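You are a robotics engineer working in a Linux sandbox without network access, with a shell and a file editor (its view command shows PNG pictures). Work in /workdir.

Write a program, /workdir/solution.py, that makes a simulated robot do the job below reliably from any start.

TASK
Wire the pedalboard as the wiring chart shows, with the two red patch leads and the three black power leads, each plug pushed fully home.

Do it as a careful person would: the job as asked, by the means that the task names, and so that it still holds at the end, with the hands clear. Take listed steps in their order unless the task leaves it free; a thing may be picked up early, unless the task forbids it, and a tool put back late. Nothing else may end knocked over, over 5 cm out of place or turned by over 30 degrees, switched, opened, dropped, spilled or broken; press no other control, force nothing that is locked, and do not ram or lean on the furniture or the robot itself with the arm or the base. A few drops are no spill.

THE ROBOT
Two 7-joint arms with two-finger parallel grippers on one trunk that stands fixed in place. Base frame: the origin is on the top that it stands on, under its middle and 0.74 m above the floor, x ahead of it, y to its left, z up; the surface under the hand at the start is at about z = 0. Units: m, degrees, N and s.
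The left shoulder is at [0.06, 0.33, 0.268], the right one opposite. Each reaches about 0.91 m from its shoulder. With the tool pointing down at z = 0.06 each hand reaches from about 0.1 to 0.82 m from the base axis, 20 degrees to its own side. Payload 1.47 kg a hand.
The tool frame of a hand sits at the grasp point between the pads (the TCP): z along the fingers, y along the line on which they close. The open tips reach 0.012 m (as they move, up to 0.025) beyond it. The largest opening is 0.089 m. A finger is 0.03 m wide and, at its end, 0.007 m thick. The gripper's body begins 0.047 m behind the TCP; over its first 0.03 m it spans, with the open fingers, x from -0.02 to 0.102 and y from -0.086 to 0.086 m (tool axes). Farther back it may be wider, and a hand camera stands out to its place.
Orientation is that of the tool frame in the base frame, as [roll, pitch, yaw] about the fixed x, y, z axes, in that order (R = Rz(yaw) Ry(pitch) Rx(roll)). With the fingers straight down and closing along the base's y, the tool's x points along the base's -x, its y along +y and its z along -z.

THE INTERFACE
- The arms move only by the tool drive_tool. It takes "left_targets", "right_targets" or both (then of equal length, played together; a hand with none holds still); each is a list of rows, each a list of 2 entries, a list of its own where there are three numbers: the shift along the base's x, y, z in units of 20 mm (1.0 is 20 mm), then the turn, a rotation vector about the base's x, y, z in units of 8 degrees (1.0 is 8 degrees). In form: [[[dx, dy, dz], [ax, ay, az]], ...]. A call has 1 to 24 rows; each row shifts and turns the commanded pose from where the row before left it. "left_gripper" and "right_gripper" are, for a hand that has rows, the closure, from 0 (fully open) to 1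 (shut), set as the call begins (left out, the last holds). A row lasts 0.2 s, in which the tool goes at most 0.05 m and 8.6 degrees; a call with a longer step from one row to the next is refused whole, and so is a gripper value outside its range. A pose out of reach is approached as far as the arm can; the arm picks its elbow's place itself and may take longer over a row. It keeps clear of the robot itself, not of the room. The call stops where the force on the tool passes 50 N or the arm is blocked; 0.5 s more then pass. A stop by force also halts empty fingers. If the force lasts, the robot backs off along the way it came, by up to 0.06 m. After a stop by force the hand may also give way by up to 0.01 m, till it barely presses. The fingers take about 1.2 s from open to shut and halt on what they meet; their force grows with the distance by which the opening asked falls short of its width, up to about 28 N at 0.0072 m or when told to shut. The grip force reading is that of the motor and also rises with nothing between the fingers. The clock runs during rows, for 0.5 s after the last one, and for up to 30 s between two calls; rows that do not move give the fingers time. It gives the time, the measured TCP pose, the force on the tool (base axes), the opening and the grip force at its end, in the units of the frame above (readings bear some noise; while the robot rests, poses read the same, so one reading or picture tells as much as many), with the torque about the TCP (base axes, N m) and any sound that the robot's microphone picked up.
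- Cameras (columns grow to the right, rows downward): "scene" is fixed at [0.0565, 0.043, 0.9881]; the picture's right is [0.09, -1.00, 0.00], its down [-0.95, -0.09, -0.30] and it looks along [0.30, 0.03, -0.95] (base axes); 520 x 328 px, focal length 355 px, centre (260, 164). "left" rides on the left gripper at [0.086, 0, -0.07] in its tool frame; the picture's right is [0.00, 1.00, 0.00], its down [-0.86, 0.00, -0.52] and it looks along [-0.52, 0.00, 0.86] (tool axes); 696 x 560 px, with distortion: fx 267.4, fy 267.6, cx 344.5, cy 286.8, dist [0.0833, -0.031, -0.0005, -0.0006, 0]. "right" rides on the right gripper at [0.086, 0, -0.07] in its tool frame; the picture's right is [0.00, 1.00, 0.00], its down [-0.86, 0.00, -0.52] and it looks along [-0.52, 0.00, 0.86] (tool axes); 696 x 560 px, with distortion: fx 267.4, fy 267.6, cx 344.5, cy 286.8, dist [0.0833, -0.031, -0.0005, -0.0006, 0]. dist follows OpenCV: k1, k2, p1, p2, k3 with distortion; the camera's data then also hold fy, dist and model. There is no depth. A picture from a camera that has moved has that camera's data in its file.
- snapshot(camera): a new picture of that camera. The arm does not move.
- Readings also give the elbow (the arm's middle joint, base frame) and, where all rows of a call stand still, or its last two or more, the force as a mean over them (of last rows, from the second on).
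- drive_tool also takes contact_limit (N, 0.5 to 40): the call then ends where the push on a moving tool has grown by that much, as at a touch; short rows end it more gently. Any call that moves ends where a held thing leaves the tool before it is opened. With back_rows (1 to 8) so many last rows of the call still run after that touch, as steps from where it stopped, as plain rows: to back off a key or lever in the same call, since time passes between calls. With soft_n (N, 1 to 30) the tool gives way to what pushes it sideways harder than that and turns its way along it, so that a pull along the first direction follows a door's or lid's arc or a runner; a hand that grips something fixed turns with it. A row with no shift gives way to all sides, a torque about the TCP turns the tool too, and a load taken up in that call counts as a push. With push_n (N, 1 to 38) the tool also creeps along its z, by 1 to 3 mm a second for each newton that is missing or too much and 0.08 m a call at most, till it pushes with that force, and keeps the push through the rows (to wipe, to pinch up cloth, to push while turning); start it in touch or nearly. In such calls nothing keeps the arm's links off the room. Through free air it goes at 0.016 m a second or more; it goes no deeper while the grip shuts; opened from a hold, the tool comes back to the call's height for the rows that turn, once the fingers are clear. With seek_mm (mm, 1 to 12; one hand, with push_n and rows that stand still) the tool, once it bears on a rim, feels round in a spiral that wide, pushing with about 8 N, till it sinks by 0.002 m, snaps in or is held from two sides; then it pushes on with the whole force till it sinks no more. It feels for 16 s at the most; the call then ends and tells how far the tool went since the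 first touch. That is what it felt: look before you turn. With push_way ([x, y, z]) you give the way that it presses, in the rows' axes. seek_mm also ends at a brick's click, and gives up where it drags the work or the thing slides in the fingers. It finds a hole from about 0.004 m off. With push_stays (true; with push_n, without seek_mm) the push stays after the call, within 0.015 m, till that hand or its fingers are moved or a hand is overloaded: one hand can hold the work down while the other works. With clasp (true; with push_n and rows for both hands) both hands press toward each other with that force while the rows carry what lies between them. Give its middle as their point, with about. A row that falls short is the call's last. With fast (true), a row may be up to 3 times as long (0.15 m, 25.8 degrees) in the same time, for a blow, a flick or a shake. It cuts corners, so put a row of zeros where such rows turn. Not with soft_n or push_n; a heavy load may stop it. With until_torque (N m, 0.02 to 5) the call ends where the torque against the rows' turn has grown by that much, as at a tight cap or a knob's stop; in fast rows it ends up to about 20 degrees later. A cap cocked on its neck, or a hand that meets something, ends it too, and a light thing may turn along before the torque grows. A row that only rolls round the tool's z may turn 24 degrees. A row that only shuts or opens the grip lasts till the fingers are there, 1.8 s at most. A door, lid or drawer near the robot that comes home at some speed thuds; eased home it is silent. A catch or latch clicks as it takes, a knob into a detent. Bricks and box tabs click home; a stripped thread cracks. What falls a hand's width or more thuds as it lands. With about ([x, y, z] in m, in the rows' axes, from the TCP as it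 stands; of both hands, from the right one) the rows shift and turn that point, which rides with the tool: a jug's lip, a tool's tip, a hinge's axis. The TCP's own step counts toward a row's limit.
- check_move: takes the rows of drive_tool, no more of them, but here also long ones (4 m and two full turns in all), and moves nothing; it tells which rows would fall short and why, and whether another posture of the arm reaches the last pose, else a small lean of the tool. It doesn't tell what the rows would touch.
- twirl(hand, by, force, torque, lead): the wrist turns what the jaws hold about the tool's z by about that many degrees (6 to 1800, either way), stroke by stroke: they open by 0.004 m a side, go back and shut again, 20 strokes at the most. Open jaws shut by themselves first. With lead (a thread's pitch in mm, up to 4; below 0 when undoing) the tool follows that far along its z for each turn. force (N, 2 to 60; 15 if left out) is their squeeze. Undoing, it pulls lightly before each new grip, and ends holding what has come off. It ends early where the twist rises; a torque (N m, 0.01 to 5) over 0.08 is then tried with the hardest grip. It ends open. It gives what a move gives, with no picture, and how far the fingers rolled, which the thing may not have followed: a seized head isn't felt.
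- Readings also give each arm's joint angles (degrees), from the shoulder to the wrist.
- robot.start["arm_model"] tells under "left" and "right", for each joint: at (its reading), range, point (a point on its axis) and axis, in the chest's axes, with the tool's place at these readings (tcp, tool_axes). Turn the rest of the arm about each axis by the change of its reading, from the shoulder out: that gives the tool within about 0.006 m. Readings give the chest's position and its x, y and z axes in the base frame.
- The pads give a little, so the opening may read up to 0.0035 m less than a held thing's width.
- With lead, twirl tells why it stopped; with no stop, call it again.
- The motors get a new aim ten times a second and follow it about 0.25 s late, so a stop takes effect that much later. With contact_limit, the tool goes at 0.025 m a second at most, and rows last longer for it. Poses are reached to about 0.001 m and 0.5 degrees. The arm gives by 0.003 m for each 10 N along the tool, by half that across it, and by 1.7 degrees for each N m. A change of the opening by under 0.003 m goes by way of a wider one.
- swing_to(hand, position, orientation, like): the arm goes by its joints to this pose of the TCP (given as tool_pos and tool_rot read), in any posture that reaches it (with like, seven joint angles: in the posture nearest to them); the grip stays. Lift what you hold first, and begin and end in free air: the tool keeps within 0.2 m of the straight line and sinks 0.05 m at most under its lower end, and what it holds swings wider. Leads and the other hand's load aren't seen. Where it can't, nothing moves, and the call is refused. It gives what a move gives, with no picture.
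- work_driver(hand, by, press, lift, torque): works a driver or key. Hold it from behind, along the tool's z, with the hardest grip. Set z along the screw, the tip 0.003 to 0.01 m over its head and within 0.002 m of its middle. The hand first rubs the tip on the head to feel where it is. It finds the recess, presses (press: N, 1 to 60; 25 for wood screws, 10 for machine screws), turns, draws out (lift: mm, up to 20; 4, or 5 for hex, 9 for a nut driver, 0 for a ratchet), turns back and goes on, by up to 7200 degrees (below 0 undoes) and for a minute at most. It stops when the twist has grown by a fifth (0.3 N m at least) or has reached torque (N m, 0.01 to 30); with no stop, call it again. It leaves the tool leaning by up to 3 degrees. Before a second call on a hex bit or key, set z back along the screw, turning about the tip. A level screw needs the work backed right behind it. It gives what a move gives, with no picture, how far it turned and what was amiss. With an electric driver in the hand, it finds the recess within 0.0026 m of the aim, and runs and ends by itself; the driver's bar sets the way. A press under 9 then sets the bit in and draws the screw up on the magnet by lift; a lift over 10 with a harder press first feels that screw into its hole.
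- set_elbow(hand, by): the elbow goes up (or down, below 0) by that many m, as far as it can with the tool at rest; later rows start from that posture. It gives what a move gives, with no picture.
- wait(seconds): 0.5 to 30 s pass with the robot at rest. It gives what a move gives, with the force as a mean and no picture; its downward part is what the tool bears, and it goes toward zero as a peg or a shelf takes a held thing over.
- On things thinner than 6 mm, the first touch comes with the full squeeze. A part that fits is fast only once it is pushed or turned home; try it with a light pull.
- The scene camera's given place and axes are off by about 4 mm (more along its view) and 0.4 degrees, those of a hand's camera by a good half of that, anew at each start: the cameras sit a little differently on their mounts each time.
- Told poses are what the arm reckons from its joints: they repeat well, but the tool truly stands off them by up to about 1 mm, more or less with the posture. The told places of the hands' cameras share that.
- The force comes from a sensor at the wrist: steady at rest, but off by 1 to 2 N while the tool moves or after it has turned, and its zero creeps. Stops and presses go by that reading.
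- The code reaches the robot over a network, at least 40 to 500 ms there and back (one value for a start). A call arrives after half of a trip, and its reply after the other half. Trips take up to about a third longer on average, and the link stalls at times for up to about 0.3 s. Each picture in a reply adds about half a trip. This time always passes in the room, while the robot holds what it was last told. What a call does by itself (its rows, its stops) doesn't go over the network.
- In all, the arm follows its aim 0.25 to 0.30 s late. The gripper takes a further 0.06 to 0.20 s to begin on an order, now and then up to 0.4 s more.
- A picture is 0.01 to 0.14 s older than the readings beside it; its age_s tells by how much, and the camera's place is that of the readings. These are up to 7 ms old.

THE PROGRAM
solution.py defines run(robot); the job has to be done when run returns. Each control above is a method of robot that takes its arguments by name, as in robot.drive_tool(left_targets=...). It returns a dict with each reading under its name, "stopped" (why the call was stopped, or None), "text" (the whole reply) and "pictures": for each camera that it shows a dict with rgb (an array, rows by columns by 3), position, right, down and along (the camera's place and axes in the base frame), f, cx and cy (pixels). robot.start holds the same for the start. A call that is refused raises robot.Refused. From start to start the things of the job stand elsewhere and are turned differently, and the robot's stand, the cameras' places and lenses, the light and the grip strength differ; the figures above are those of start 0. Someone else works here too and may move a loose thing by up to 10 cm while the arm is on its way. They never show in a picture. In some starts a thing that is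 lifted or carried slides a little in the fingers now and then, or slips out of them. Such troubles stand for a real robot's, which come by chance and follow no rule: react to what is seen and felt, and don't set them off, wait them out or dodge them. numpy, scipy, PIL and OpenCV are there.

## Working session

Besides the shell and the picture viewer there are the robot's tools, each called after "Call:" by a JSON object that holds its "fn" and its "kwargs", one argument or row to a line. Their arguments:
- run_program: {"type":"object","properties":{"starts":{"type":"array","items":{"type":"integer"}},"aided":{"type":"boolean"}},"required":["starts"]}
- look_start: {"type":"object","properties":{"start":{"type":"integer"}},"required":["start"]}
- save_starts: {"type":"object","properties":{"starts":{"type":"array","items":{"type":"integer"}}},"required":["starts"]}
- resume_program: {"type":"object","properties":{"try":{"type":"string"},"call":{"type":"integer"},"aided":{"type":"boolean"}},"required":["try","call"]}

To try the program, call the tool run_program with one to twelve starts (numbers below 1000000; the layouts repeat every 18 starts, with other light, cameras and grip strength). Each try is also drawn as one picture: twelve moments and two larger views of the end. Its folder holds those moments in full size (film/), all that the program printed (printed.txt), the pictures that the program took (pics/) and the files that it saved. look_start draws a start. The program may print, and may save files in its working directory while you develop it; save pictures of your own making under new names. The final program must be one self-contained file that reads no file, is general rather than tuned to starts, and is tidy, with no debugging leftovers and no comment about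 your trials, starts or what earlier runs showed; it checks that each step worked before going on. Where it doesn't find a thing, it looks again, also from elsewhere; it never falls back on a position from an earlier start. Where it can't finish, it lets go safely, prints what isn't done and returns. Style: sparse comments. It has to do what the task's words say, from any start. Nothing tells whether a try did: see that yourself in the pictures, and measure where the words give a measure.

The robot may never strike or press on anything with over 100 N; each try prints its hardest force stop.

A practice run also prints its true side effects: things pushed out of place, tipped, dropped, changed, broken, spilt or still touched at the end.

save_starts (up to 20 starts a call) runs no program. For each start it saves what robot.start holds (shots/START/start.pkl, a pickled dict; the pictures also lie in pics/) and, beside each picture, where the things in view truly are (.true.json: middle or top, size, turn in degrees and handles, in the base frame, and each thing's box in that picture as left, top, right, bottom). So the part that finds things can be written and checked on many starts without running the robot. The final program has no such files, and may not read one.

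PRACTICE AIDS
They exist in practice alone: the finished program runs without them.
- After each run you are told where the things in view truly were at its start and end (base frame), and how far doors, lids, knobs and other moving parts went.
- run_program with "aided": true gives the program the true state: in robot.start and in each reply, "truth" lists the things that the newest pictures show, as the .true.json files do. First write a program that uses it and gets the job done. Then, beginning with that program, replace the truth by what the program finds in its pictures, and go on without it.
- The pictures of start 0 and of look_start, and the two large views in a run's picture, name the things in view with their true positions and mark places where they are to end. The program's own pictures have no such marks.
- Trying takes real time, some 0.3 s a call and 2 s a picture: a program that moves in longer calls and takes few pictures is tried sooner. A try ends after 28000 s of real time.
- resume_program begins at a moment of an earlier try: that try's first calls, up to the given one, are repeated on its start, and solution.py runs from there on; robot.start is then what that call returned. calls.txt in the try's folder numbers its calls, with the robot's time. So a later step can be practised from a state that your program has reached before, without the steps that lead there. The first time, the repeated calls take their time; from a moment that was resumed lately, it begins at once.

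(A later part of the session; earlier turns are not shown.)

```bash
cd /workdir && wc -l src/*.py && cat dev/sab2.py && cat dev/build.sh && cat src/60_job.py
```

```text
   76 src/00_head.py
  105 src/10_view.py
  152 src/20_board.py
   65 src/30_chart.py
  167 src/40_leads.py
  138 src/45_trace.py
  108 src/48_chain.py
   81 src/50_arms.py
  177 src/55_grasp.py
   64 src/57_plan.py
  599 src/60_job.py
 1732 total


_cd,_hp,_ph,_pl=Job.come_down,Job.home_pose,Job.push_home,Job.plug
_PLAN=[(0.007,0,0),(0,0,0.003),(0.007,0,0),(0,0.003,0),(0,0,-0.003),(0.005,0,0),(0,-0.0025,0.002),(0.008,0,0),(0,0,0.0035),(0,0.0035,0)]
_now=[(0,0,0)]; _done=set()
def _plug(self,lead,jack):
    _now[0]=(0,0,0) if jack in _done else _PLAN[len(self.seated)]
    note('SAB',lead.kind.name,_now[0])
    try: _pl(self,lead,jack)
    except OutOfReach: raise
    except Setback: _done.add(jack); raise
    finally: _now[0]=(0,0,0)
def _come_down(self,grip): return _cd(self,replace(grip,poses=[p.shifted(_now[0][0]*heading(p.yaw)) for p in grip.poses]))
def _home(self,*a):
    p=_hp(self,*a); return p.shifted(_now[0][1]*beside(p.yaw)+_now[0][2]*UP)
def _push(self,*a):
    r=_ph(self,*a); note('RESULT',r)
    if not r[0] and not r[1]: self.is_in_hole()
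    return r
Job.come_down,Job.home_pose,Job.push_home,Job.plug=_come_down,_home,_push,_plug
cd /workdir && cat src/*.py dev/wrap.py > solution.py && python -m py_compile solution.py && rm -rf __pycache__


class Setback(Exception):
    """A step didn't work; the job goes on from a new look."""


class OutOfReach(Setback):
    pass


class Job:
    LOOK_GAP = 0.022
    PARK = {hand: Pose(np.array([0.23, side * 0.31, 0.52]), side * 0.5) for hand, side in SIDES.items()}

    def __init__(self, robot):
        self.arms = Arms(robot)
        self.hand = "left"
        self.board = None
        self.links = []
        self.seated = {}
        self.leads = []
        self.views = []
        self.held = None
        self.entries = []
        self.attempts = []
        self.barred = []
        self.unset = list(HANDS)
        self.snags = 0
        self.clearings = 0
        self.corrected = []
        self.loose = {}
        self.tugged = False

    # Moving

    def move(self, *waypoints, **options):
        if not self.arms.move(self.hand, *waypoints, **options):
            raise Setback(f"the {self.hand} hand didn't get there: {self.arms.reading['stopped']}")

    def carry(self, *waypoints, rest=0):
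        """Moves a held lead, stopping if it catches. After each catch a little more pull is allowed."""
        if not self.arms.move(self.hand, *waypoints, step=0.02, rest=rest, loaded=True, contact_limit=min(6 + 2 * self.snags, 14)):
            self.snags += 1
            self.tugged = True
            raise Setback(f"the lead caught or slipped: {self.arms.reading['stopped']}")

    def swing(self, pose, joints):
        here = self.arms.aim[self.hand]
        if here.place[2] < SWING_Z - 0.02:
            self.arms.move(self.hand, at_height(here, SWING_Z), gap=self.LOOK_GAP)
        return self.arms.swing(self.hand, pose, joints)

    def park(self):
        goal = self.PARK[self.hand]
        if np.linalg.norm(self.arms.aim[self.hand].place - goal.place) > 0.02:
            if not self.swing(goal, self.arms.chains[self.hand].posture([goal], None)[0]):
                self.arms.move(self.hand, Pose(goal.place, self.arms.aim[self.hand].yaw))

    def use(self, hand):
        if hand != self.hand:
            self.park()
            self.hand = hand

    def options(self, ways, hands):
        """Each (hand, joint angles, way) with which one of these ways can be followed, the easiest first."""
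        found = []
        for hand, (rank, way) in itertools.product(hands, enumerate(ways)):
            joints, cost = self.arms.chains[hand].posture(way, self.board)
            if cost < OUT_OF_REACH:
                found.append((cost + 0.3 * abs(way[-1].yaw - way[0].yaw) + 0.3 * (hand != self.hand) + 0.1 * rank, hand, joints, way))
        if len(ways[0]) > 1: note("options", [(round(c, 2), h, np.degrees(j).round().astype(int).tolist(), round(np.degrees(w[-1].yaw - w[0].yaw))) for c, h, j, w in found])
        return [option[1:] for option in sorted(found, key=lambda option: option[0])]

    def choose_hand(self, ways, hands=HANDS):
        options = self.options(ways, hands)
        if not options:
            raise OutOfReach("a lead is out of reach")
        self.use(options[0][0])

    def begin(self, ways, hands=HANDS):
        """Swings a hand to the start of one of these ways, in a posture from which it can follow the rest."""
        for hand, joints, way in self.options(ways, hands):
            self.use(hand)
            if self.swing(way[0], joints) and (len(way) == 1 or self.arms.can_follow(hand, way)):
                return
        raise OutOfReach("a place is out of reach")

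    def look_from(self, place, yaw, pitch, hands=HANDS, turns=(0, 0.25, -0.25)):
        self.begin([[Pose.putting(CAMERA_AT, np.array(place), yaw + turn, np.radians(pitch))] for turn in turns], hands)
        return self.arms.look(self.hand)

    # Looking

    def look_down(self, place, yaw):
        return self.look_from(place * [1, 1, 0] + 0.23 * UP, yaw, -13, [self.hand], (0, 0.8, -0.8, 1.6, -1.6, 2.4, -2.4))

    def find_board(self):
        views = []
        for place, pitch in (([0.30, 0, 0.46], -8), ([0.26, 0.12, 0.46], -14), ([0.26, -0.15, 0.46], -14), ([0.36, 0, 0.5], 0)):
            views.append(self.look_from(place, 0.0, pitch))
            board, match = fit_board(views, rough_board(views))
            if match > 0.64:
                self.board = board
                return
        raise Setback("the pedalboard wasn't found")

    def read_links(self):
        for place, pitch in (([-0.04, 0, 0.335], 46), ([-0.08, 0, 0.30], 48), ([0.0, 0, 0.36], 38), ([-0.05, 0.06, 0.34], 46),
                             ([-0.05, -0.06, 0.34], 46), ([-0.13, 0, 0.34], 46)):
            self.links = read_chart(self.look_from(self.board.world(place), self.board.yaw, pitch)) or []
            if self.links:
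                return
        raise Setback("the wiring chart couldn't be read")

    def set_camera(self):
        """The fingers' outline tells how the camera sits across its view, the length of the row of jacks how it sits along it."""
        hand, shift = self.hand, self.arms.camera_shift[self.hand]
        views = [self.look_from(self.board.world(place), self.board.yaw, -20, [hand])
                 for place in ([-0.22, 0.04, 0.24], [-0.2, -0.04, 0.23], [-0.175, 0.0, 0.22])]
        fits = np.mean([view.finger_fit(self.arms.gap(hand)) for view in views], axis=0)
        note("fingers", hand, np.round(SHIFTS[np.argmax(fits, axis=1), :2] * 1000, 1).tolist(), fits.max(axis=1).round(2))
        if fits.max(axis=1).min() > 0.15:
            shift[:] = SHIFTS[np.argmax(fits, axis=1)].mean(axis=0)
        for place in ([-0.17, 0, 0.23], [-0.2, 0.02, 0.25]):
            view = self.look_from(self.board.world(place), self.board.yaw, 15, [hand])
            board, jacks, depth = fit_jacks(view, fit_board([view], self.board)[0], self.empty_jacks(), 0.012, 0.004)
            if len(jacks) >= 7:
                self.board, shift[2] = board, depth
                note("camera", self.hand, np.round(self.arms.camera_shift[self.hand] * 1000, 1), jacks)
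                return

    def prepare(self):
        """Does what is left to do of reading the chart and setting the cameras."""
        if not self.links:
            self.find_board()
            self.read_links()
        for hand in sorted(self.unset, key=lambda hand: hand != self.hand):
            self.use(hand)
            self.set_camera()
            self.unset.remove(hand)

    def empty_jacks(self):
        return [jack for jack in range(12) if jack not in self.seated]

    def open_links(self):
        return [(kind, a, b) for kind, a, b in self.links if a not in self.seated or b not in self.seated]

    def overview(self):
        """A view of the board and the table before it, with the board fitted to it."""
        for _ in range(3):
            view = self.look_from(self.board.world([-0.055, 0, 0.34]), self.board.yaw, -25)
            board, match = fit_board([view], self.board)
            if match < 0.64 or board.apart(self.board) > 0.012:
                self.find_board()
                continue
            self.board = board
            return view
        raise Setback("the pedalboard isn't where it was")

    def find_leads(self):
        """The leads that aren't wired yet, from as many views as it takes to see both ends of each."""
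        loose = {kind: [plug for plug in self.corrected if plug.kind is kind] for kind in KINDS}
        self.corrected = []
        for extra in ([], [(-0.11, 0.17), (-0.11, -0.17)]):
            self.views += [self.look_from(self.board.world([*place, 0.32]), self.board.yaw, -25) for place in extra]
            leads = []
            for kind in KINDS:
                links = [jacks for of, *jacks in self.open_links() if of is kind]
                if not links:
                    continue
                for view in self.views[-len(extra):]:
                    loose[kind] += [plug for plug in find_plugs(view, self.board, kind, self.board.world([-0.14, 0, 0]), (0.28, 0.46), 0.35)
                                    if not self.is_seated(view, plug)]
                plugs = [self.plug_in(jack) for jacks in links for jack in jacks if jack in self.seated]
                for plug in sorted(loose[kind], key=lambda plug: -plug.score):
                    if len(plugs) < 2 * len(links) + 2 and not any(overlap(plug, other) for other in plugs if other.jack is None):
                        plugs.append(plug)
                earlier = [lead for lead in self.leads if lead.kind is kind]
                leads += pair_up(Tracer(self.views, self.board, kind), plugs, len(links), earlier)
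            if len(leads) == len(self.open_links()) and all(end is not None for lead in leads for end in lead.ends):
                break
        self.leads = leads
        for lead in leads: note("lead", lead.kind.name, round(lead.cost, 1), *[None if e is None else (e.jack, np.round(self.board.local(e.middle)[:2] * 1000).tolist(), round(np.degrees(e.yaw - self.board.yaw)), round(e.score, 2)) for e in lead.ends])

    def plug_in(self, jack):
        return Plug(self.seated[jack], self.board.jack(jack), self.board.yaw, 1.0, jack)

    def is_seated(self, view, plug):
        """Whether what looks like a plug on the table is one in a jack."""
        raised = view.on_plane(plug.middle, JACK_Z)
        return any(np.linalg.norm(raised - self.plug_in(jack).at(-0.02)) < 0.014 for jack in self.seated)

    def nearest_view(self, place):
        return min(self.views, key=lambda view: np.linalg.norm(view.place - place) + (not view.sees(place)))

    # Planning

    def grip_for(self, plug, view=None):
        return plug_grip(view or self.nearest_view(plug.middle), self.board, self.seated, plug, self.entries)

    def hindrance(self, plug):
        if plug is None or times_near(plug.middle, self.attempts, 0.015) >= 3:
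            return AGAINST_BOARD
        return 0.0 if plug.jack is not None else self.grip_for(plug).risk

    def loops(self):
        return [loop_path(kind, a, b) for kind, a, b in self.links if a in self.seated or b in self.seated]

    def is_hindered(self, plug):
        """Whether a plug is hidden, against the board, or hard to grip for the wired leads that lie about it."""
        hindrance = self.hindrance(plug)
        return hindrance >= AGAINST_BOARD or (hindrance > 1.2 and cover(self.loops(), self.board.local(plug.middle)) > 0.3)

    def under_board(self, lead):
        """Which points of a loose lead's cable lie under the board. Once a lead has caught, its very edge counts too."""
        x, y, _ = self.board.local(lead.path).T
        margin = 0.008 if self.snags else -0.003
        on_table = all(end is not None and end.jack is None for end in lead.ends)
        return (x > PLATE_FRONT - margin) & (abs(y) < PLATE_HALF + margin) & on_table

    def next_plug(self, leads):
        """The lead to go on with, with the end to take in front, and that end's jack."""
        for lead in leads:
            taken = lead.seated_at()
            if taken is not None:
                mate = next(a + b - taken for _, a, b in self.links if taken in (a, b))
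                return lead if lead.ends[0].jack is None else lead.reversed(), mate
        untouched = [(kind, a, b) for kind, a, b in self.links if a not in self.seated and b not in self.seated]
        hindrances = [np.mean([min(self.hindrance(end), 1.5) for end in lead.ends]) for lead in leads]
        note("hindrances", np.round(hindrances, 2).tolist())
        return plan_order(self.board, leads, untouched, self.loops(), hindrances, self.barred)

    def home_pose(self, kind, jack, back):
        """The pose in which a plug, held as it was picked up, is fully home."""
        return Pose(self.board.jack(jack) - back * heading(self.board.yaw) + (GRIP_Z - kind.radius) * UP, self.board.yaw)

    def sight_pose(self, jack, side):
        return Pose(self.board.world([-0.02, JACK_ALONG[jack] + 0.03 * side, 0.13]), self.board.yaw, np.radians(10))

    def way_up(self, pose, tilt):
        """Up and out in front of the board. Rising backward with the pin down sheds a cable that lies on it."""
        back = -0.012 * heading(pose.yaw)
        lifted = at_height(pose, TRAVEL_Z).shifted(2 * back).turned(pitch=-tilt)
        clear = lifted.shifted(-max(self.board.local(lifted.place)[0] + 0.05, 0) * heading(self.board.yaw))
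        return [pose.shifted(0.04 * UP + back), lifted, clear]

    def way_in(self, kind, jack, back):
        """From the sight of a jack down to where the pin stands just before it."""
        ready = self.home_pose(kind, jack, back + kind.pin + 0.007)
        above = ready.shifted(-0.006 * heading(ready.yaw))
        return [at_height(above, TRAVEL_Z), above.shifted(0.02 * UP), ready]

    def way_free(self, pose):
        """Low over the table, away from the board and outward, with the plug turned to trail its cable."""
        yaw = self.board.yaw + np.sign(self.board.local(pose.place)[1]) * 2.7
        return [pose.shifted(0.008 * UP + distance * heading(yaw)).turned(share * wrap(yaw - pose.yaw))
                for distance, share in ((0, 0), (0.045, 1), (0.12, 1))]

    def ways_on(self, grip, onward, pinned):
        """The whole ways down to a plug, up with it and onward, for each sense in which the hand may turn."""
        ways = []
        for turn in (0, 2 * np.pi, -2 * np.pi):
            way = grip.turned(turn).way_down()
            if abs(way[0].yaw - onward[0].yaw) < 3.7:
                way += self.way_free(way[-1]) if pinned else []
                ways.append(way + self.way_up(way[-1], grip.tilt) + onward)
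        return ways

    # Handling

    def come_down(self, grip):
        """Sets the fingers down, slides them into place and shuts them. Returns the pose they shut in."""
        first, *others = grip.turned(np.pi * round((self.arms.aim[self.hand].yaw - grip.poses[0].yaw) / np.pi)).poses
< truncated lines 307-358 >
...NDS if hand != puller)
        try:
            self.begin([[at_height(brace, SWING_Z), brace]], [self.hand])
            self.move(brace, gap=0.012, contact_limit=5)
            self.arms.move(self.hand, brace, rest=8, push_n=12, push_way=heading(board.yaw).tolist(), push_stays=True, loaded=True)
            freed = self.arms.move(puller, *way, step=0.005, loaded=True, contact_limit=30)
            self.arms.move(self.hand, brace.shifted(-0.01 * heading(board.yaw)), step=0.01)
        finally:
            self.use(puller)
        if not freed:
            raise Setback("the cable is still caught under the board")
        return way[-1]

    def holds(self, kind):
        return abs(self.arms.gap(self.hand) - 2 * kind.radius) < 0.0018

    def check_hold(self, kind):
        if not self.holds(kind):
            raise Setback("the plug isn't held")

    def sight_jack(self, jack, side):
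        """Goes to above the jack, a little to one side, and fits the board there."""
        for offset in (side, -side):
            self.carry(self.sight_pose(jack, offset))
            board, jacks, _ = fit_jacks(self.arms.look(self.hand), self.board, self.empty_jacks())
            note("jacks", jack, jacks, np.round(self.board.local(board.jack(jack)) * 1000 - np.array([0, JACK_ALONG[jack], JACK_Z]) * 1000, 1), round(np.degrees(board.yaw - self.board.yaw), 2))
            if len(jacks) >= 3 or ((jack in jacks or len(jacks) == 2) and board.apart(self.board) < 0.005):
                self.board = board
                return
        raise Setback(f"the jack {JACK_NAMES[jack]} wasn't seen")

    def depth(self, home):
        return (self.arms.pose(self.hand).place - home.place) @ heading(home.yaw)

    def push_home(self, kind, home, zero, most=19):
        """Pushes in short steps, giving way sideways, until the plug stands firm.

        Returns whether it snapped in, and whether the pin was felt to slide in the jack."""
        arms, hand, way = self.arms, self.hand, heading(home.yaw)
        snapped, rubbing = False, [np.inf]
        for _ in range(36):
            load = arms.force(hand) - zero
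            push, depth = -load @ way, self.depth(home)
            sideways = load + push * way
            snapped |= arms.heard("snap")
            rubbing += [depth] * int(push > 1.5)
            note("push", np.round((arms.pose(hand).place - home.place) @ self.board.axes().T * 1000, 1), np.round(load @ self.board.axes().T, 1))
            if push > (14.5 if snapped else 13 if depth < -0.6 * kind.pin else most) or depth > 0.011:
                break
            advance = 0.003 if snapped else 0.002 if push > 3 or abs(depth + kind.pin) < 0.004 or depth > -0.005 else 0.004
            give = sideways * 0.00018 * (np.linalg.norm(sideways) > 1.5)
            arms.move(hand, arms.aim[hand].shifted(advance * way + give), loaded=True)
        arms.move(hand, arms.aim[hand].shifted(sideways * 0.00015 - max(push, 0) * 0.00042 * way), loaded=True)
        return snapped, depth > max(min(rubbing) + 0.002, -0.6 * kind.pin)

    def is_in_hole(self):
        """Whether the held plug's pin is felt to be held from both sides."""
        here, loads = self.arms.aim[self.hand], []
        for side in (1, -1, 0):
            self.arms.move(self.hand, here.shifted(0.0018 * side * beside(here.yaw)), loaded=True)
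            loads.append(self.arms.force(self.hand) @ beside(here.yaw))
        note("wiggle", np.round(loads, 1))
        return loads[1] - loads[0] > 5

    def insert(self, kind, jack, grip):
        """Brings the held plug before its jack and pushes it home; after a miss the hand feels for the hole."""
        arms, hand = self.arms, self.hand
        home, way = self.home_pose(kind, jack, grip.back), heading(self.board.yaw)
        # Fingers that slid into place may have pushed the plug ahead of them.
        *approach, ready = self.way_in(kind, jack, grip.back + 0.008 * (len(grip.poses) > 1))
        self.carry(*approach, ready, rest=1)
        arms.heard("snap")
        stopped_at = None
        for _ in range(2):
            self.check_hold(kind)
            zero = arms.force(hand)
            if stopped_at is not None:
                arms.move(hand, home.shifted((min(stopped_at, -kind.pin) - 0.003) * way), step=0.005, loaded=True)
                arms.move(hand, arms.aim[hand], push_n=8, seek_mm=5, push_way=way.tolist(), loaded=True)
            snapped, entered = self.push_home(kind, home, zero)
            if entered and not snapped and self.is_in_hole():
                # The plug has slid or is cocked in the fingers: take it anew.
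                arms.grip(hand, 2 * kind.radius + 0.006)
                arms.move(hand, arms.aim[hand].shifted(-0.005 * way), loaded=True)
                arms.grip(hand, 0.0)
                snapped = self.holds(kind) and self.push_home(kind, home, zero)[0]
            if snapped:
                return
            stopped_at = self.depth(home)
            self.move(ready.shifted(-0.004 * way), ready, step=0.005, rest=1, loaded=True)
            if stopped_at > 0:
                break
        raise Setback(f"the plug didn't go into {JACK_NAMES[jack]}")

    def let_go(self, opening):
        self.arms.grip(self.hand, opening)
        self.held = None
        self.arms.move(self.hand, self.arms.aim[self.hand].shifted(0.03 * UP), step=0.015)

    def plug(self, lead, jack):
        kind = lead.kind
        side = 1 if self.board.local(lead.ends[1].middle)[1] > JACK_ALONG[jack] else -1
        grip = self.pick_up(lead, [self.sight_pose(jack, side), *self.way_in(kind, jack, 0.024), self.home_pose(kind, jack, 0.01)])
        self.sight_jack(jack, side)
        self.check_hold(kind)
        self.insert(kind, jack, grip)
        self.seated[jack] = kind
        self.snags = self.clearings = 0
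        self.entries, self.attempts = [], []
        self.let_go(2 * kind.radius + 0.01)

    def lay_out(self, lead):
        """Lifts a whole lead by its first plug, which draws the other into the open, and lays it out straight."""
        goal = free_side(self.views[0], self.board, 1 if np.sin(lead.ends[0].yaw - self.board.yaw) > 0 else -1)
        x, y, _ = self.board.world([-0.22, 0, 0])
        onward = [Pose(np.array([max(x, 0.21), np.clip(y, -0.08, 0.08), lead.kind.cable + 0.05]), goal.yaw), goal.shifted(0.03 * UP)]
        note("lay out", np.round(self.board.local(lead.ends[0].middle)[:2] * 1000), "to", np.round(self.board.local(goal.place)[:2] * 1000), self.under_board(lead).sum())
        self.pick_up(lead, onward, self.under_board(lead).any())
        self.carry(*onward)
        self.arms.move(self.hand, goal.shifted(0.001 * UP), step=0.005, contact_limit=4)
        self.let_go(2 * lead.kind.radius + 0.01)

    def draw_out(self, lead):
        """Takes a lead by its cable and lays its first end down in a clear place."""
        view = self.nearest_view(lead.path[20])
        for grip in cable_grips(view, self.board, self.seated, lead, self.entries):
            start = grip.poses[0]
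            self.entries.append(start)
            goal = free_place(view, self.board, lead, start, grip.back + lead.kind.relief + lead.kind.body / 2)
            lift = (0.03 + 0.2 * grip.back) * UP
            way = [start.shifted(lift), goal.shifted(lift), goal.shifted(0.006 * UP)]
            ways = [[pose.turned(turn) for pose in grip.way_down() + way] for turn in (0, np.pi)]
            try:
                self.choose_hand(ways)
                grip = centred(self.look_down(start.place, start.yaw), lead.kind, grip)
                if grip is not None:
                    self.begin(ways)
                    break
            except OutOfReach:
                pass
        else:
            raise Setback("a cable offers no grip")
        note("draw out", np.round(self.board.local(grip.poses[0].place) * 1000), round(np.degrees(grip.poses[0].yaw - self.board.yaw)), "centred", round(1000 * np.linalg.norm(grip.poses[0].place - start.place)), "back", round(grip.back, 3), "risk", round(grip.risk, 2), "to", np.round(self.board.local(goal.place) * 1000), round(np.degrees(goal.yaw - self.board.yaw)))
        turn = self.come_down(grip).yaw - start.yaw
        if self.arms.gap(self.hand) < 0.001:
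            raise Setback("the cable isn't held")
        self.tugged = not self.arms.move(self.hand, *(pose.turned(turn) for pose in way), step=0.005, contact_limit=5, loaded=True)
        self.let_go(0.02)
        self.arms.move(self.hand, self.arms.aim[self.hand].shifted(0.06 * UP), gap=0.06, step=0.005, contact_limit=5)

    def clear(self, lead):
        """Gets a lead whose end is hidden, hemmed in or pinned out into the open: by its better plug, or else by its cable."""
        def difficulty(way):
            return self.is_hindered(way.ends[0]), np.argmax(self.under_board(way)), self.hindrance(way.ends[0])

        self.clearings += 1
        better, worse = sorted((lead, lead.reversed()), key=difficulty)
        if lead.seated_at() is None and not self.is_hindered(better.ends[0]) and self.clearings % 3:
            try:
                return self.lay_out(better)
            except OutOfReach:
                pass
        self.draw_out(worse)

    def recover(self):
        """Lays a held plug down in a clear place, or lets go where the hand is, and lifts the hand clear."""
        here = self.arms.aim[self.hand]
        if self.held is not None and self.arms.gap(self.hand) > 0.006:
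            lead, start = self.held
            goal = free_place(self.nearest_view(start.place), self.board, lead, start, 0.005)
            for limit in (6, 12):
                height = np.clip(self.arms.aim[self.hand].place[2], 0.08, 0.2)
                way = [at_height(self.arms.aim[self.hand], height), at_height(goal, height), goal.shifted(0.02 * UP)]
                if self.arms.move(self.hand, *way, step=0.02, contact_limit=limit, loaded=True):
                    self.arms.move(self.hand, goal.shifted(0.001 * UP), step=0.005, contact_limit=4)
                    break
        if self.held is not None or here.place[2] < SWING_Z - 0.02:
            self.let_go(max(self.arms.gap(self.hand) + 0.006, 0.016))

    def reseat(self, jack):
        """Grips the plug in a jack and pushes it home. If the fingers find none, the jack counts as empty."""
        kind = self.seated[jack]
        home = self.home_pose(kind, jack, 0.021)
        self.choose_hand([[at_height(home, SWING_Z), home.shifted(-kind.pin * heading(home.yaw)), home]])
        view = self.look_down(self.plug_in(jack).at(-HOME_LENGTH), self.board.yaw)
        length, drift = shoulder(view, self.board, jack, kind) or (HOME_LENGTH + 0.003, 0.0)
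        note("reseat", jack, round(1000 * (length - HOME_LENGTH), 1), round(1000 * drift, 1))
        home = home.shifted(drift * beside(home.yaw))
        start = home.shifted(min(HOME_LENGTH - length, 0) * heading(home.yaw))
        self.begin([[at_height(start, SWING_Z), start, home]], [self.hand])
        self.move(start.shifted(0.025 * UP), gap=2 * kind.radius + 0.01)
        self.move(start, step=0.004, rest=1, contact_limit=5)
        zero = self.arms.force(self.hand)
        self.arms.grip(self.hand, 0.0)
        if self.arms.gap(self.hand) < 0.006:
            del self.seated[jack]
        else:
            self.push_home(kind, home, zero, 14.5)
        self.let_go(2 * kind.radius + 0.01)

    def loose_plugs(self):
        """Looks down on the row from close by. Returns the jacks whose plugs don't seem home, with how far they stand out."""
        outs = {}
        for side in (1, -1):
            view = self.look_from(self.board.world([-HOME_LENGTH, side * 0.1, 0.25]), self.board.yaw, -25, [self.hand])
            seen = standing_out(view, self.board, self.seated)
            note("stands", {j: round(float(o) * 1000, 1) for j, o in seen.items()})
            outs.update({jack: seen.get(jack, kind.pin) for jack, kind in self.seated.items() if side * JACK_ALONG[jack] > 0})
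        return {jack: out for jack, out in outs.items() if out > 0.0011}

    def step(self):
        """Puts one plug in. A lead that can't be taken as it lies is cleared first, unless that has failed too often."""
        self.find_leads()
        if not self.leads:
            raise Setback("no lead was found")
        stuck = [lead for lead in self.leads if any(map(self.is_hindered, lead.ends)) or self.under_board(lead).any()]
        ready = [lead for lead in self.leads if lead not in stuck]
        if stuck and (not ready or (self.clearings < 4 and all(lead.seated_at() is None for lead in ready))):
            lead = stuck[self.clearings // 3 % len(stuck)]
            note("MOVE", lead.kind.name, None, [None if e is None else np.round(self.board.local(e.middle)[:2] * 1000).tolist() for e in lead.ends])
            return self.clear(lead)
        while True:
            lead, jack = self.next_plug(ready)
            note("MOVE", lead.kind.name, jack, np.round(self.board.local(lead.ends[0].middle)[:2] * 1000))
            if is_barred(lead.ends[0], jack, self.barred):
                return self.draw_out(lead)
            try:
                return self.plug(lead, jack)
            except OutOfReach:
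                self.barred.append((lead.ends[0].middle, jack))

    def wire(self):
        for hand in HANDS:
            self.arms.grip(hand, self.LOOK_GAP)
        self.use("right")
        pushed = []
        for _ in range(50):
            try:
                self.prepare()
                self.views = [self.overview()]
                self.tugged |= self.arms.heard("pop")
                if self.open_links() and not (self.tugged and self.seated):
                    self.tugged, pushed = False, []
                    self.step()
                    continue
                self.loose = self.loose_plugs()
                due = [jack for jack, out in self.loose.items() if pushed.count(jack) < (3 if out > HOME_WITHIN else 1)]
                if due:
                    pushed.append(due[0])
                    self.reseat(due[0])
                elif self.open_links():
                    self.tugged = False
                else:
                    return
            except Setback as setback:
                print("Trying again:", setback)
                note("SETBACK", setback)
                self.recover()


def run(robot):
    job = Job(robot)
    try:
        job.wire()
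    except robot.Refused as refusal:
        print("Stopped:", refusal)
        job.recover()
    job.park()
    if not job.links:
        print("Not done: the wiring chart wasn't read, so no lead is wired")
    for kind, a, b in job.open_links():
        print(f"Not done: the {kind.name} lead from {JACK_NAMES[a]} to {JACK_NAMES[b]}")
    for jack, out in job.loose.items():
        if out > HOME_WITHIN and jack in job.seated:
            print(f"Not done: the plug in {JACK_NAMES[jack]} doesn't look fully home")
```

```bash
cd /workdir && cp dev/solution_v8.py solution.py && md5sum solution.py && sed -n 300,362p src/60_job.py && ls runs/027_start126 && cat dev/hover.py
```

```text
c8470c069f34692ca8a5684b1f34c967  solution.py
        note("hover", np.round((seen.middle - plug.middle) * 1000, 1), round(np.degrees(wrap(seen.yaw - plug.yaw)), 1), round(seen.score, 2), "back", grip.back, "open", grip.opening, "entry", round(1000 * (grip.poses[0].place - grip.poses[-1].place) @ heading(seen.yaw)), "roll", round(np.degrees(grip.poses[0].roll)), "risk", round(grip.risk, 2), "tilt", grip.tilt)
        return grip

    def pick_up(self, lead, onward, pinned=False):
        """Lifts a lead's first plug with a hand that can also take it onward. Returns the grip."""
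        plug = lead.ends[0]
        hands = [hand for hand, side in SIDES.items() if not pinned or side * self.board.local(plug.middle)[1] >= 0]
        self.choose_hand(self.ways_on(self.grip_for(plug), onward, pinned), hands)
        self.attempts.append(plug.middle)
        grip = self.look_closely(plug)
        self.begin(self.ways_on(grip, onward, pinned), hands)
        pose = self.come_down(grip)
        self.check_hold(plug.kind)
        self.held = lead, pose
        if pinned:
            pose = self.work_free(pose)
        self.carry(*self.way_up(pose, grip.tilt))
        self.check_hold(plug.kind)
        return grip

    def work_free(self, pose):
        """The other hand braces the board while this one pulls a cable out from under it. Returns where it ends."""
        puller, board, way = self.hand, self.board, self.way_free(pose)
        along = board.local(pose.place)[1] - 0.2 * SIDES[puller]
        brace = Pose(board.world([-0.021, along, 0.075]), board.yaw)
        self.hand = next(hand for hand in HANDS if hand != puller)
        try:
            self.begin([[at_height(brace, SWING_Z), brace]], [self.hand])
            self.move(brace, gap=0.012, contact_limit=5)
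            self.arms.move(self.hand, brace, rest=8, push_n=12, push_way=heading(board.yaw).tolist(), push_stays=True, loaded=True)
            freed = self.arms.move(puller, *way, step=0.005, loaded=True, contact_limit=30)
            self.arms.move(self.hand, brace.shifted(-0.01 * heading(board.yaw)), step=0.01)
        finally:
            self.use(puller)
        if not freed:
            raise Setback("the cable is still caught under the board")
        return way[-1]

    def holds(self, kind):
        return abs(self.arms.gap(self.hand) - 2 * kind.radius) < 0.0018

    def check_hold(self, kind):
        if not self.holds(kind):
            raise Setback("the plug isn't held")

    def sight_jack(self, jack, side):
        """Goes to above the jack, a little to one side, and fits the board there."""
        for offset in (side, -side):
            self.carry(self.sight_pose(jack, offset))
            board, jacks, _ = fit_jacks(self.arms.look(self.hand), self.board, self.empty_jacks())
            note("jacks", jack, jacks, np.round(self.board.local(board.jack(jack)) * 1000 - np.array([0, JACK_ALONG[jack], JACK_Z]) * 1000, 1), round(np.degrees(board.yaw - self.board.yaw), 2))
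            if len(jacks) >= 3 or ((jack in jacks or len(jacks) == 2) and board.apart(self.board) < 0.005):
                self.board = board
                return
        raise Setback(f"the jack {JACK_NAMES[jack]} wasn't seen")

    def depth(self, home):
        return (self.arms.pose(self.hand).place - home.place) @ heading(home.yaw)

    def push_home(self, kind, home, zero, most=19):
        """Pushes in short steps, giving way sideways, until the plug stands firm.

        Returns whether it snapped in, and whether the pin was felt to slide in the jack."""
calls.txt
film
film.png
log.txt
p005_find_board.pkl
p007_read_links.pkl
p009_set_camera.pkl
p011_set_camera.pkl
p014_set_camera.pkl
p017_set_camera.pkl
p020_set_camera.pkl
p022_set_camera.pkl
p025_set_camera.pkl
p028_set_camera.pkl
p030_overview.pkl
p033_look_closely.pkl
p043_sight_jack.pkl
p083_overview.pkl
p085_look_closely.pkl
p095_sight_jack.pkl
p131_overview.pkl
p133_look_closely.pkl
p142_sight_jack.pkl
p160_overview.pkl
p162_look_closely.pkl
p171_sight_jack.pkl
p217_overview.pkl
p219_find_board.pkl
p221_overview.pkl
p223_look_closely.pkl
p233_sight_jack.pkl
p277_overview.pkl
p279_look_closely.pkl
p281_overview.pkl
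p283_look_closely.pkl
p285_overview.pkl
p287_look_closely.pkl
p289_overview.pkl
p291_look_closely.pkl
p307_overview.pkl
p309_loose_plugs.pkl
p311_loose_plugs.pkl
p313_overview.pkl
p316_look_closely.pkl
p333_overview.pkl
p335_loose_plugs.pkl
p337_loose_plugs.pkl
p339_overview.pkl
p341_draw_out.pkl
p343_draw_out.pkl
p345_draw_out.pkl
p347_draw_out.pkl
p349_draw_out.pkl
p351_draw_out.pkl
p353_overview.pkl
p355_look_closely.pkl
p372_overview.pkl
p374_loose_plugs.pkl
p376_loose_plugs.pkl
p378_overview.pkl
p380_look_closely.pkl
p389_sight_jack.pkl
p408_overview.pkl
p411_draw_out.pkl
p425_overview.pkl
p427_look_closely.pkl
p436_sight_jack.pkl
p460_overview.pkl
p462_look_closely.pkl
p464_overview.pkl
p466_look_closely.pkl
p468_overview.pkl
p470_look_closely.pkl
p472_overview.pkl
p475_look_closely.pkl
p491_overview.pkl
p493_loose_plugs.pkl
p495_loose_plugs.pkl
p497_overview.pkl
p499_look_closely.pkl
p515_overview.pkl
p517_loose_plugs.pkl
p519_loose_plugs.pkl
p521_overview.pkl
p523_draw_out.pkl
p533_overview.pkl
p536_look_closely.pkl
p553_overview.pkl
p555_loose_plugs.pkl
p557_loose_plugs.pkl
p559_overview.pkl
p561_find_leads.pkl
p563_find_leads.pkl
p565_look_closely.pkl
p574_sight_jack.pkl
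p582_overview.pkl
p584_loose_plugs.pkl
p586_loose_plugs.pkl
p588_overview.pkl
p590_look_closely.pkl
p599_sight_jack.pkl
p607_overview.pkl
p609_loose_plugs.pkl
p611_loose_plugs.pkl
p613_overview.pkl
p615_look_closely.pkl
p617_look_closely.pkl
p626_sight_jack.pkl
p634_overview.pkl
p636_loose_plugs.pkl
p638_loose_plugs.pkl
p640_overview.pkl
p642_look_closely.pkl
p652_sight_jack.pkl
p693_overview.pkl
p695_look_closely.pkl
p705_sight_jack.pkl
p730_overview.pkl
p732_look_closely.pkl
p741_sight_jack.pkl
p784_overview.pkl
p786_look_closely.pkl
p802_overview.pkl
p804_loose_plugs.pkl
p806_loose_plugs.pkl
p808_overview.pkl
p810_look_closely.pkl
p827_overview.pkl
p829_loose_plugs.pkl
p831_loose_plugs.pkl
p833_overview.pkl
p835_draw_out.pkl
p837_draw_out.pkl
p839_draw_out.pkl
p841_draw_out.pkl
p853_overview.pkl
p855_loose_plugs.pkl
p857_loose_plugs.pkl
p859_overview.pkl
p861_look_closely.pkl
p878_overview.pkl
p880_loose_plugs.pkl
p882_loose_plugs.pkl
p884_overview.pkl
p886_look_closely.pkl
p895_sight_jack.pkl
p903_overview.pkl
p905_loose_plugs.pkl
p907_loose_plugs.pkl
p909_overview.pkl
p911_find_leads.pkl
p913_find_leads.pkl
p915_look_closely.pkl
p925_sight_jack.pkl
p933_overview.pkl
p935_loose_plugs.pkl
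p937_loose_plugs.pkl
p939_overview.pkl
p941_look_closely.pkl
p950_sight_jack.pkl
pics
printed.txt
solution.py
exec(open('/workdir/dev/replay.py').read())
# python dev/hover.py run:n,n ... ; the first close look at or after each n
ims=[]
for a in sys.argv[1:]:
    run,ns=a.split(':'); run='runs/'+run
    for n0 in map(int,ns.split(',')):
        f=[f for f in pics(run) if int(f.split('/p')[-1].split('_')[0])>=n0 and ('closely' in f or 'draw_out' in f)][0]
        v=SV(f); B=Board(*v.p['board']); seated={j:PATCH if k=='red' else POWER for j,k in v.p['seated'].items()}
        im=bgr(v.rgb); ps=[p for k in KINDS for p in find_plugs(v,B,k,v.place,(0.02,0.02))]; t=''
        if ps and 'closely' in f:
            p=min(ps,key=lambda p:np.linalg.norm((p.middle-v.place)[:2])-0.02*p.score); g=plug_grip(v,B,seated,p,[]); draw_plug(im,v,p); t='k%.2f'%g.risk
            if g.poses: draw_grip(im,v,g.poses[0],g.opening)
        u=v.project(v.place*[1,1,0]).astype(int); im=cv2.copyMakeBorder(im,150,150,150,150,0)
        c=cv2.resize(im[u[1]+20:u[1]+280,u[0]+20:u[0]+280],(420,420)); cv2.putText(c,f[9:22]+' '+t,(5,15),0,0.5,(255,255,255)); ims.append(c)
while len(ims)%3: ims.append(0*ims[0])
cv2.imwrite('v/a.png',np.vstack([np.hstack(ims[k:k+3]) for k in range(0,len(ims),3)]))
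```

```bash
cd /workdir && grep -n -E "^(SAB|RESULT|wiggle|SETBACK|MOVE|lead|look|PIC|pic)" runs/027_start126/log.txt | cut -c1-200 | sed -n 1,90p; head -c 1500 runs/027_start126/log.txt
```

```text
35:lead red 3.3 (None, [-253.0, 292.0], 103, 0.87) (None, [-145.0, -162.0], -77, 0.91)
36:lead red 3.1 (None, [-116.0, 211.0], 95, 0.87) (None, [-64.0, -253.0], -83, 0.87)
37:lead black 2.0 (None, [-279.0, 125.0], 107, 0.95) (None, [-174.0, -231.0], -74, 0.93)
38:lead black 10.2 (None, [-101.0, -232.0], -82, 0.84) (None, [-153.0, 135.0], 98, 0.93)
39:lead black 14.7 (None, [-44.0, -179.0], -83, 0.79) (None, [-82.0, 190.0], 95, 0.91)
42:MOVE black 8 [ -44. -179.]
43:SAB black (0.007, 0, 0)
102:RESULT (False, np.True_)
106:wiggle [-0.3  5.2  1.8]
120:RESULT (False, np.True_)
122:SETBACK the plug didn't go into SUPPLY 18 V
130:lead red 3.3 (None, [-253.0, 300.0], 102, 0.9) (None, [-155.0, -158.0], -78, 0.97)
131:lead red 3.6 (None, [-76.0, -251.0], -77, 0.94) (None, [-118.0, 215.0], 92, 0.93)
132:lead black 1.6 (None, [-283.0, 135.0], 107, 0.96) (None, [-185.0, -228.0], -76, 0.93)
133:lead black 3.0 (None, [-112.0, -229.0], -82, 0.91) (None, [-157.0, 141.0], 97, 0.96)
134:lead black 2.4 (None, [-262.0, -124.0], -61, 0.92) (None, [-99.0, 172.0], 47, 0.91)
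137:MOVE black 4 [-99. 172.]
138:SAB black (0.007, 0, 0)
192:RESULT (False, np.True_)
196:wiggle [-0.   6.1  4.4]
212:RESULT (True, np.True_)
218:lead red 3.4 (None, [-253.0, 300.0], 102, 0.9) (None, [-155.0, -157.0], -77, 0.95)
219:lead red 3.0 (None, [-76.0, -251.0], -79, 0.94) (None, [-121.0, 215.0], 90, 0.94)
220:lead black 3.0 (4, [-14.0, 57.0], 0, 1.0) (None, [-268.0, -129.0], -77, 0.92)
221:lead black 3.1 (None, [-157.0, 141.0], 98, 0.99) (None, [-112.0, -229.0], -83, 0.9)
222:lead black 1.7 (None, [-283.0, 134.0], 106, 0.96) (None, [-185.0, -227.0], -76, 0.93)
223:MOVE black 8 [-268. -129.]
224:SAB black (0, 0, 0)
265:RESULT (True, np.True_)
271:lead red 2.4 (None, [-155.0, -157.0], -77, 0.97) (None, [-253.0, 301.0], 102, 0.9)
272:lead red 3.8 (None, [-76.0, -251.0], -78, 0.95) (None, [-121.0, 216.0], 90, 0.92)
273:lead black 3.5 (None, [-157.0, 141.0], 97, 0.98) (None, [-112.0, -229.0], -83, 0.91)
274:lead black 1.8 (None, [-185.0, -226.0], -77, 0.95) (None, [-283.0, 134.0], 108, 0.97)
277:MOVE red 9 [ -76. -251.]
278:SAB red (0.007, 0, 0)
341:RESULT (False, np.True_)
345:wiggle [-3.7  4.1  0. ]
365:RESULT (False, np.True_)
367:SETBACK the plug didn't go into FUZZ IN
379:lead red 3.2 (None, [-256.0, 282.0], 106, 0.91) (None, [-125.0, -169.0], -74, 0.95)
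380:lead red 5.1 (None, [-17.0, -152.0], -1, 0.74) (None, [-123.0, 233.0], 89, 0.9)
381:lead black 6.6 (None, [-78.0, -236.0], -79, 0.9) (None, [-149.0, 129.0], 101, 0.99)
382:lead black 1.2 (None, [-274.0, 113.0], 111, 0.96) (None, [-151.0, -238.0], -71, 0.9)
385:MOVE black 6 [ -78. -236.]
386:SAB black (0.007, 0, 0)
440:RESULT (False, np.True_)
444:wiggle [-0.3  5.1  3.5]
464:RESULT (False, np.False_)
468:wiggle [1.3 7.1 3.3]
470:SETBACK the plug didn't go into SUPPLY 9 V
478:lead red 5.4 (None, [-255.0, 280.0], 106, 0.9) (None, [-125.0, -168.0], -74, 0.96)
479:lead red 5.1 (None, [-123.0, 234.0], 80, 0.91) (None, [-17.0, -151.0], -1, 0.74)
480:lead black 1.5 (None, [-274.0, 113.0], 111, 0.97) (None, [-151.0, -238.0], -71, 0.93)
481:lead black 21.5 (None, [-166.0, 126.0], 100, 0.97) (None, [-248.0, -127.0], -36, 0.81)
484:MOVE red 9 [ -17. -151.]
485:SAB red (0, 0, 0)
489:SETBACK the plug has moved
492:lead red 6.1 (None, [-255.0, 281.0], 106, 0.9) (None, [-125.0, -168.0], -74, 0.95)
493:lead red 5.2 (None, [-123.0, 234.0], 79, 0.92) (None, [-17.0, -151.0], 0, 0.74)
494:lead black 13.5 (None, [-166.0, 127.0], 100, 0.97) (None, [-248.0, -127.0], -36, 0.82)
495:lead black 2.0 (None, [-274.0, 114.0], 112, 0.96) (None, [-151.0, -238.0], -71, 0.94)
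498:MOVE red 9 [ -17. -151.]
499:SAB red (0, 0, 0)
503:SETBACK the plug has moved
506:lead red 6.1 (None, [-125.0, -168.0], -73, 0.95) (None, [-255.0, 283.0], 106, 0.89)
507:lead red 5.3 (None, [-123.0, 235.0], 80, 0.91) (None, [-17.0, -151.0], -1, 0.75)
508:lead black 24.4 (None, [-166.0, 127.0], 101, 0.97) (None, [-248.0, -127.0], -37, 0.82)
509:lead black 2.0 (None, [-274.0, 114.0], 111, 0.97) (None, [-151.0, -239.0], -72, 0.95)
512:MOVE red 9 [ -17. -151.]
513:SAB red (0, 0, 0)
517:SETBACK the plug has moved
520:lead red 5.7 (None, [-125.0, -169.0], -73, 0.95) (None, [-255.0, 282.0], 106, 0.89)
521:lead red 5.3 (None, [-17.0, -152.0], -2, 0.76) (None, [-123.0, 234.0], 80, 0.91)
522:lead black 13.8 (None, [-166.0, 126.0], 100, 0.97) (None, [-248.0, -128.0], -37, 0.84)
523:lead black 1.5 (None, [-274.0, 113.0], 111, 0.96) (None, [-151.0, -241.0], -72, 0.95)
524:MOVE red None [[-17.0, -152.0], [-123.0, 234.0]]
539:SETBACK the lead caught or slipped: stopped in row 19 (right hand): the force on the tool changed by as much as was asked; the commanded pose now lies on the row's line, as far along as the tool g
556:lead red 3.0 (None, [-255.0, 283.0], 106, 0.91) (None, [-125.0, -168.0], -74, 0.95)
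557:lead red 3.9 (None, [-99.0, 203.0], 45, 0.84) (None, [-17.0, -151.0], -3, 0.76)
558:lead black 14.7 (None, [-166.0, 128.0], 88, 0.99) (None, [-248.0, -124.0], -41, 0.79)
559:lead black 1.8 (None, [-151.0, -240.0], -72, 0.95) (None, [-274.0, 113.0], 110, 0.96)
560:MOVE red None [[-99.0, 203.0], [-17.0, -151.0]]
577:SETBACK the lead caught or slipped: stopped in row 19 (left hand): the force on the tool changed by as much as was asked; the commanded pose now lies on the row's line, as far along as the tool go
594:lead red 2.9 (None, [-125.0, -167.0], -72, 0.91) (None, [-254.0, 282.0], 106, 0.84)
595:lead red 3.3 (None, [-137.0, 231.0], 37, 0.81) (None, [-17.0, -151.0], -2, 0.73)
596:lead black 2.3 (None, [-273.0, 113.0], 111, 0.96) (None, [-151.0, -236.0], -71, 0.9)
597:lead black 18.3 (None, [-166.0, 129.0], 80, 0.92) (None, [-245.0, -122.0], -45, 0.75)
598:MOVE red None [[-137.0, 231.0], [-17.0, -151.0]]
617:SETBACK a cable offers no grip
620:lead red 2.8 (None, [-254.0, 280.0], 106, 0.87) (None, [-124.0, -168.0], -72, 0.92)
   [1] 1.7s wire l [426.7, 179.2, 288.2] [-180.0, -0.1, 180.0] J[39,-16,-15,123,-4,73,-154] F[0.1, 0.1, 0.0] g21.6 
   [2] 3.8s wire r [360.9, -151.7, 355.5] [-180.0, 0.0, -180.0] J[58,-27,-21,120,-9,86,-140] F[0.0, 0.0, -0.1] g22.1 
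   [3] 5.8s park~ l [229.8, 309.8, 519.9] [180.0, 0.2, -151.2] J[9,-42,-1,100,-1,122,-143] F[-0.2, 0.0, -0.2] g21.6 
   [4] 8.3s find_board~ r [375.3, -0.2, 378.4] [-179.8, -7.8, -180.0] J[45,2,-1,89,5,95,-136] F[-0.1, -0.2, 0.2] g22.1 
   [5] snapshot right find_board
   [6] 11.3s read_links~ r [495.5, 7.4, 348.1] [179.9, 46.2, 173.4] J[46,-5,3,116,-50,51,-98] F[0.1, -0.1, 0.1] g22.1 
   [7] snapshot right read_links
   [8] 14.3s set_camera~ r [269.2, 74.2, 145.5] [180.0, -20.1, 173.3] J[54,10,1,119,20,63,-129] F[0.2, 0.0, 0.2] g22.1 
   [9] snapshot right set_camera
   [10] 17.0s set_camera~ r [279.9, -7.0, 134.6] [180.0, -20.1, 173.3] J[49,1,-2,131,19,61,-137] F[-0.1, -0.2, -0.2] g22.1 
   [11] snapshot right set_camera
   [12] 18.6s set_camera r [279.8, -6.4, 160.2] [180.0, -20.0, 173.3] J[49,-1,-2,129,18,65,-136] F[0.3, -0.2, 0.3] g22.1 
   [13] 19.8s set_camera~ r [309.3, 30.2, 124.6] [-179.8, -20.2, 173.3] J[49,11,-1,121,19,62,-136] F[0.0, -0.5, 0.0] g22.1 
   [14] snapshot right set_camera
fingers right [[0.4, 2.2], [1.0, 2.0]] [0.31 0.42]
   [15] 21.4s set_camera r [309.0, 30.2, 161.0] [179.9, -20.0, 173.3] J[48,7,-1,119,18,66,-135] F[0.2, -0.6, 0.0] g22.1 
   [16] 23.2s set_camera~ r [358.0, 24.5, 185.1] [-179.9, 15.0, 173.6] J[53,-3,2,
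```

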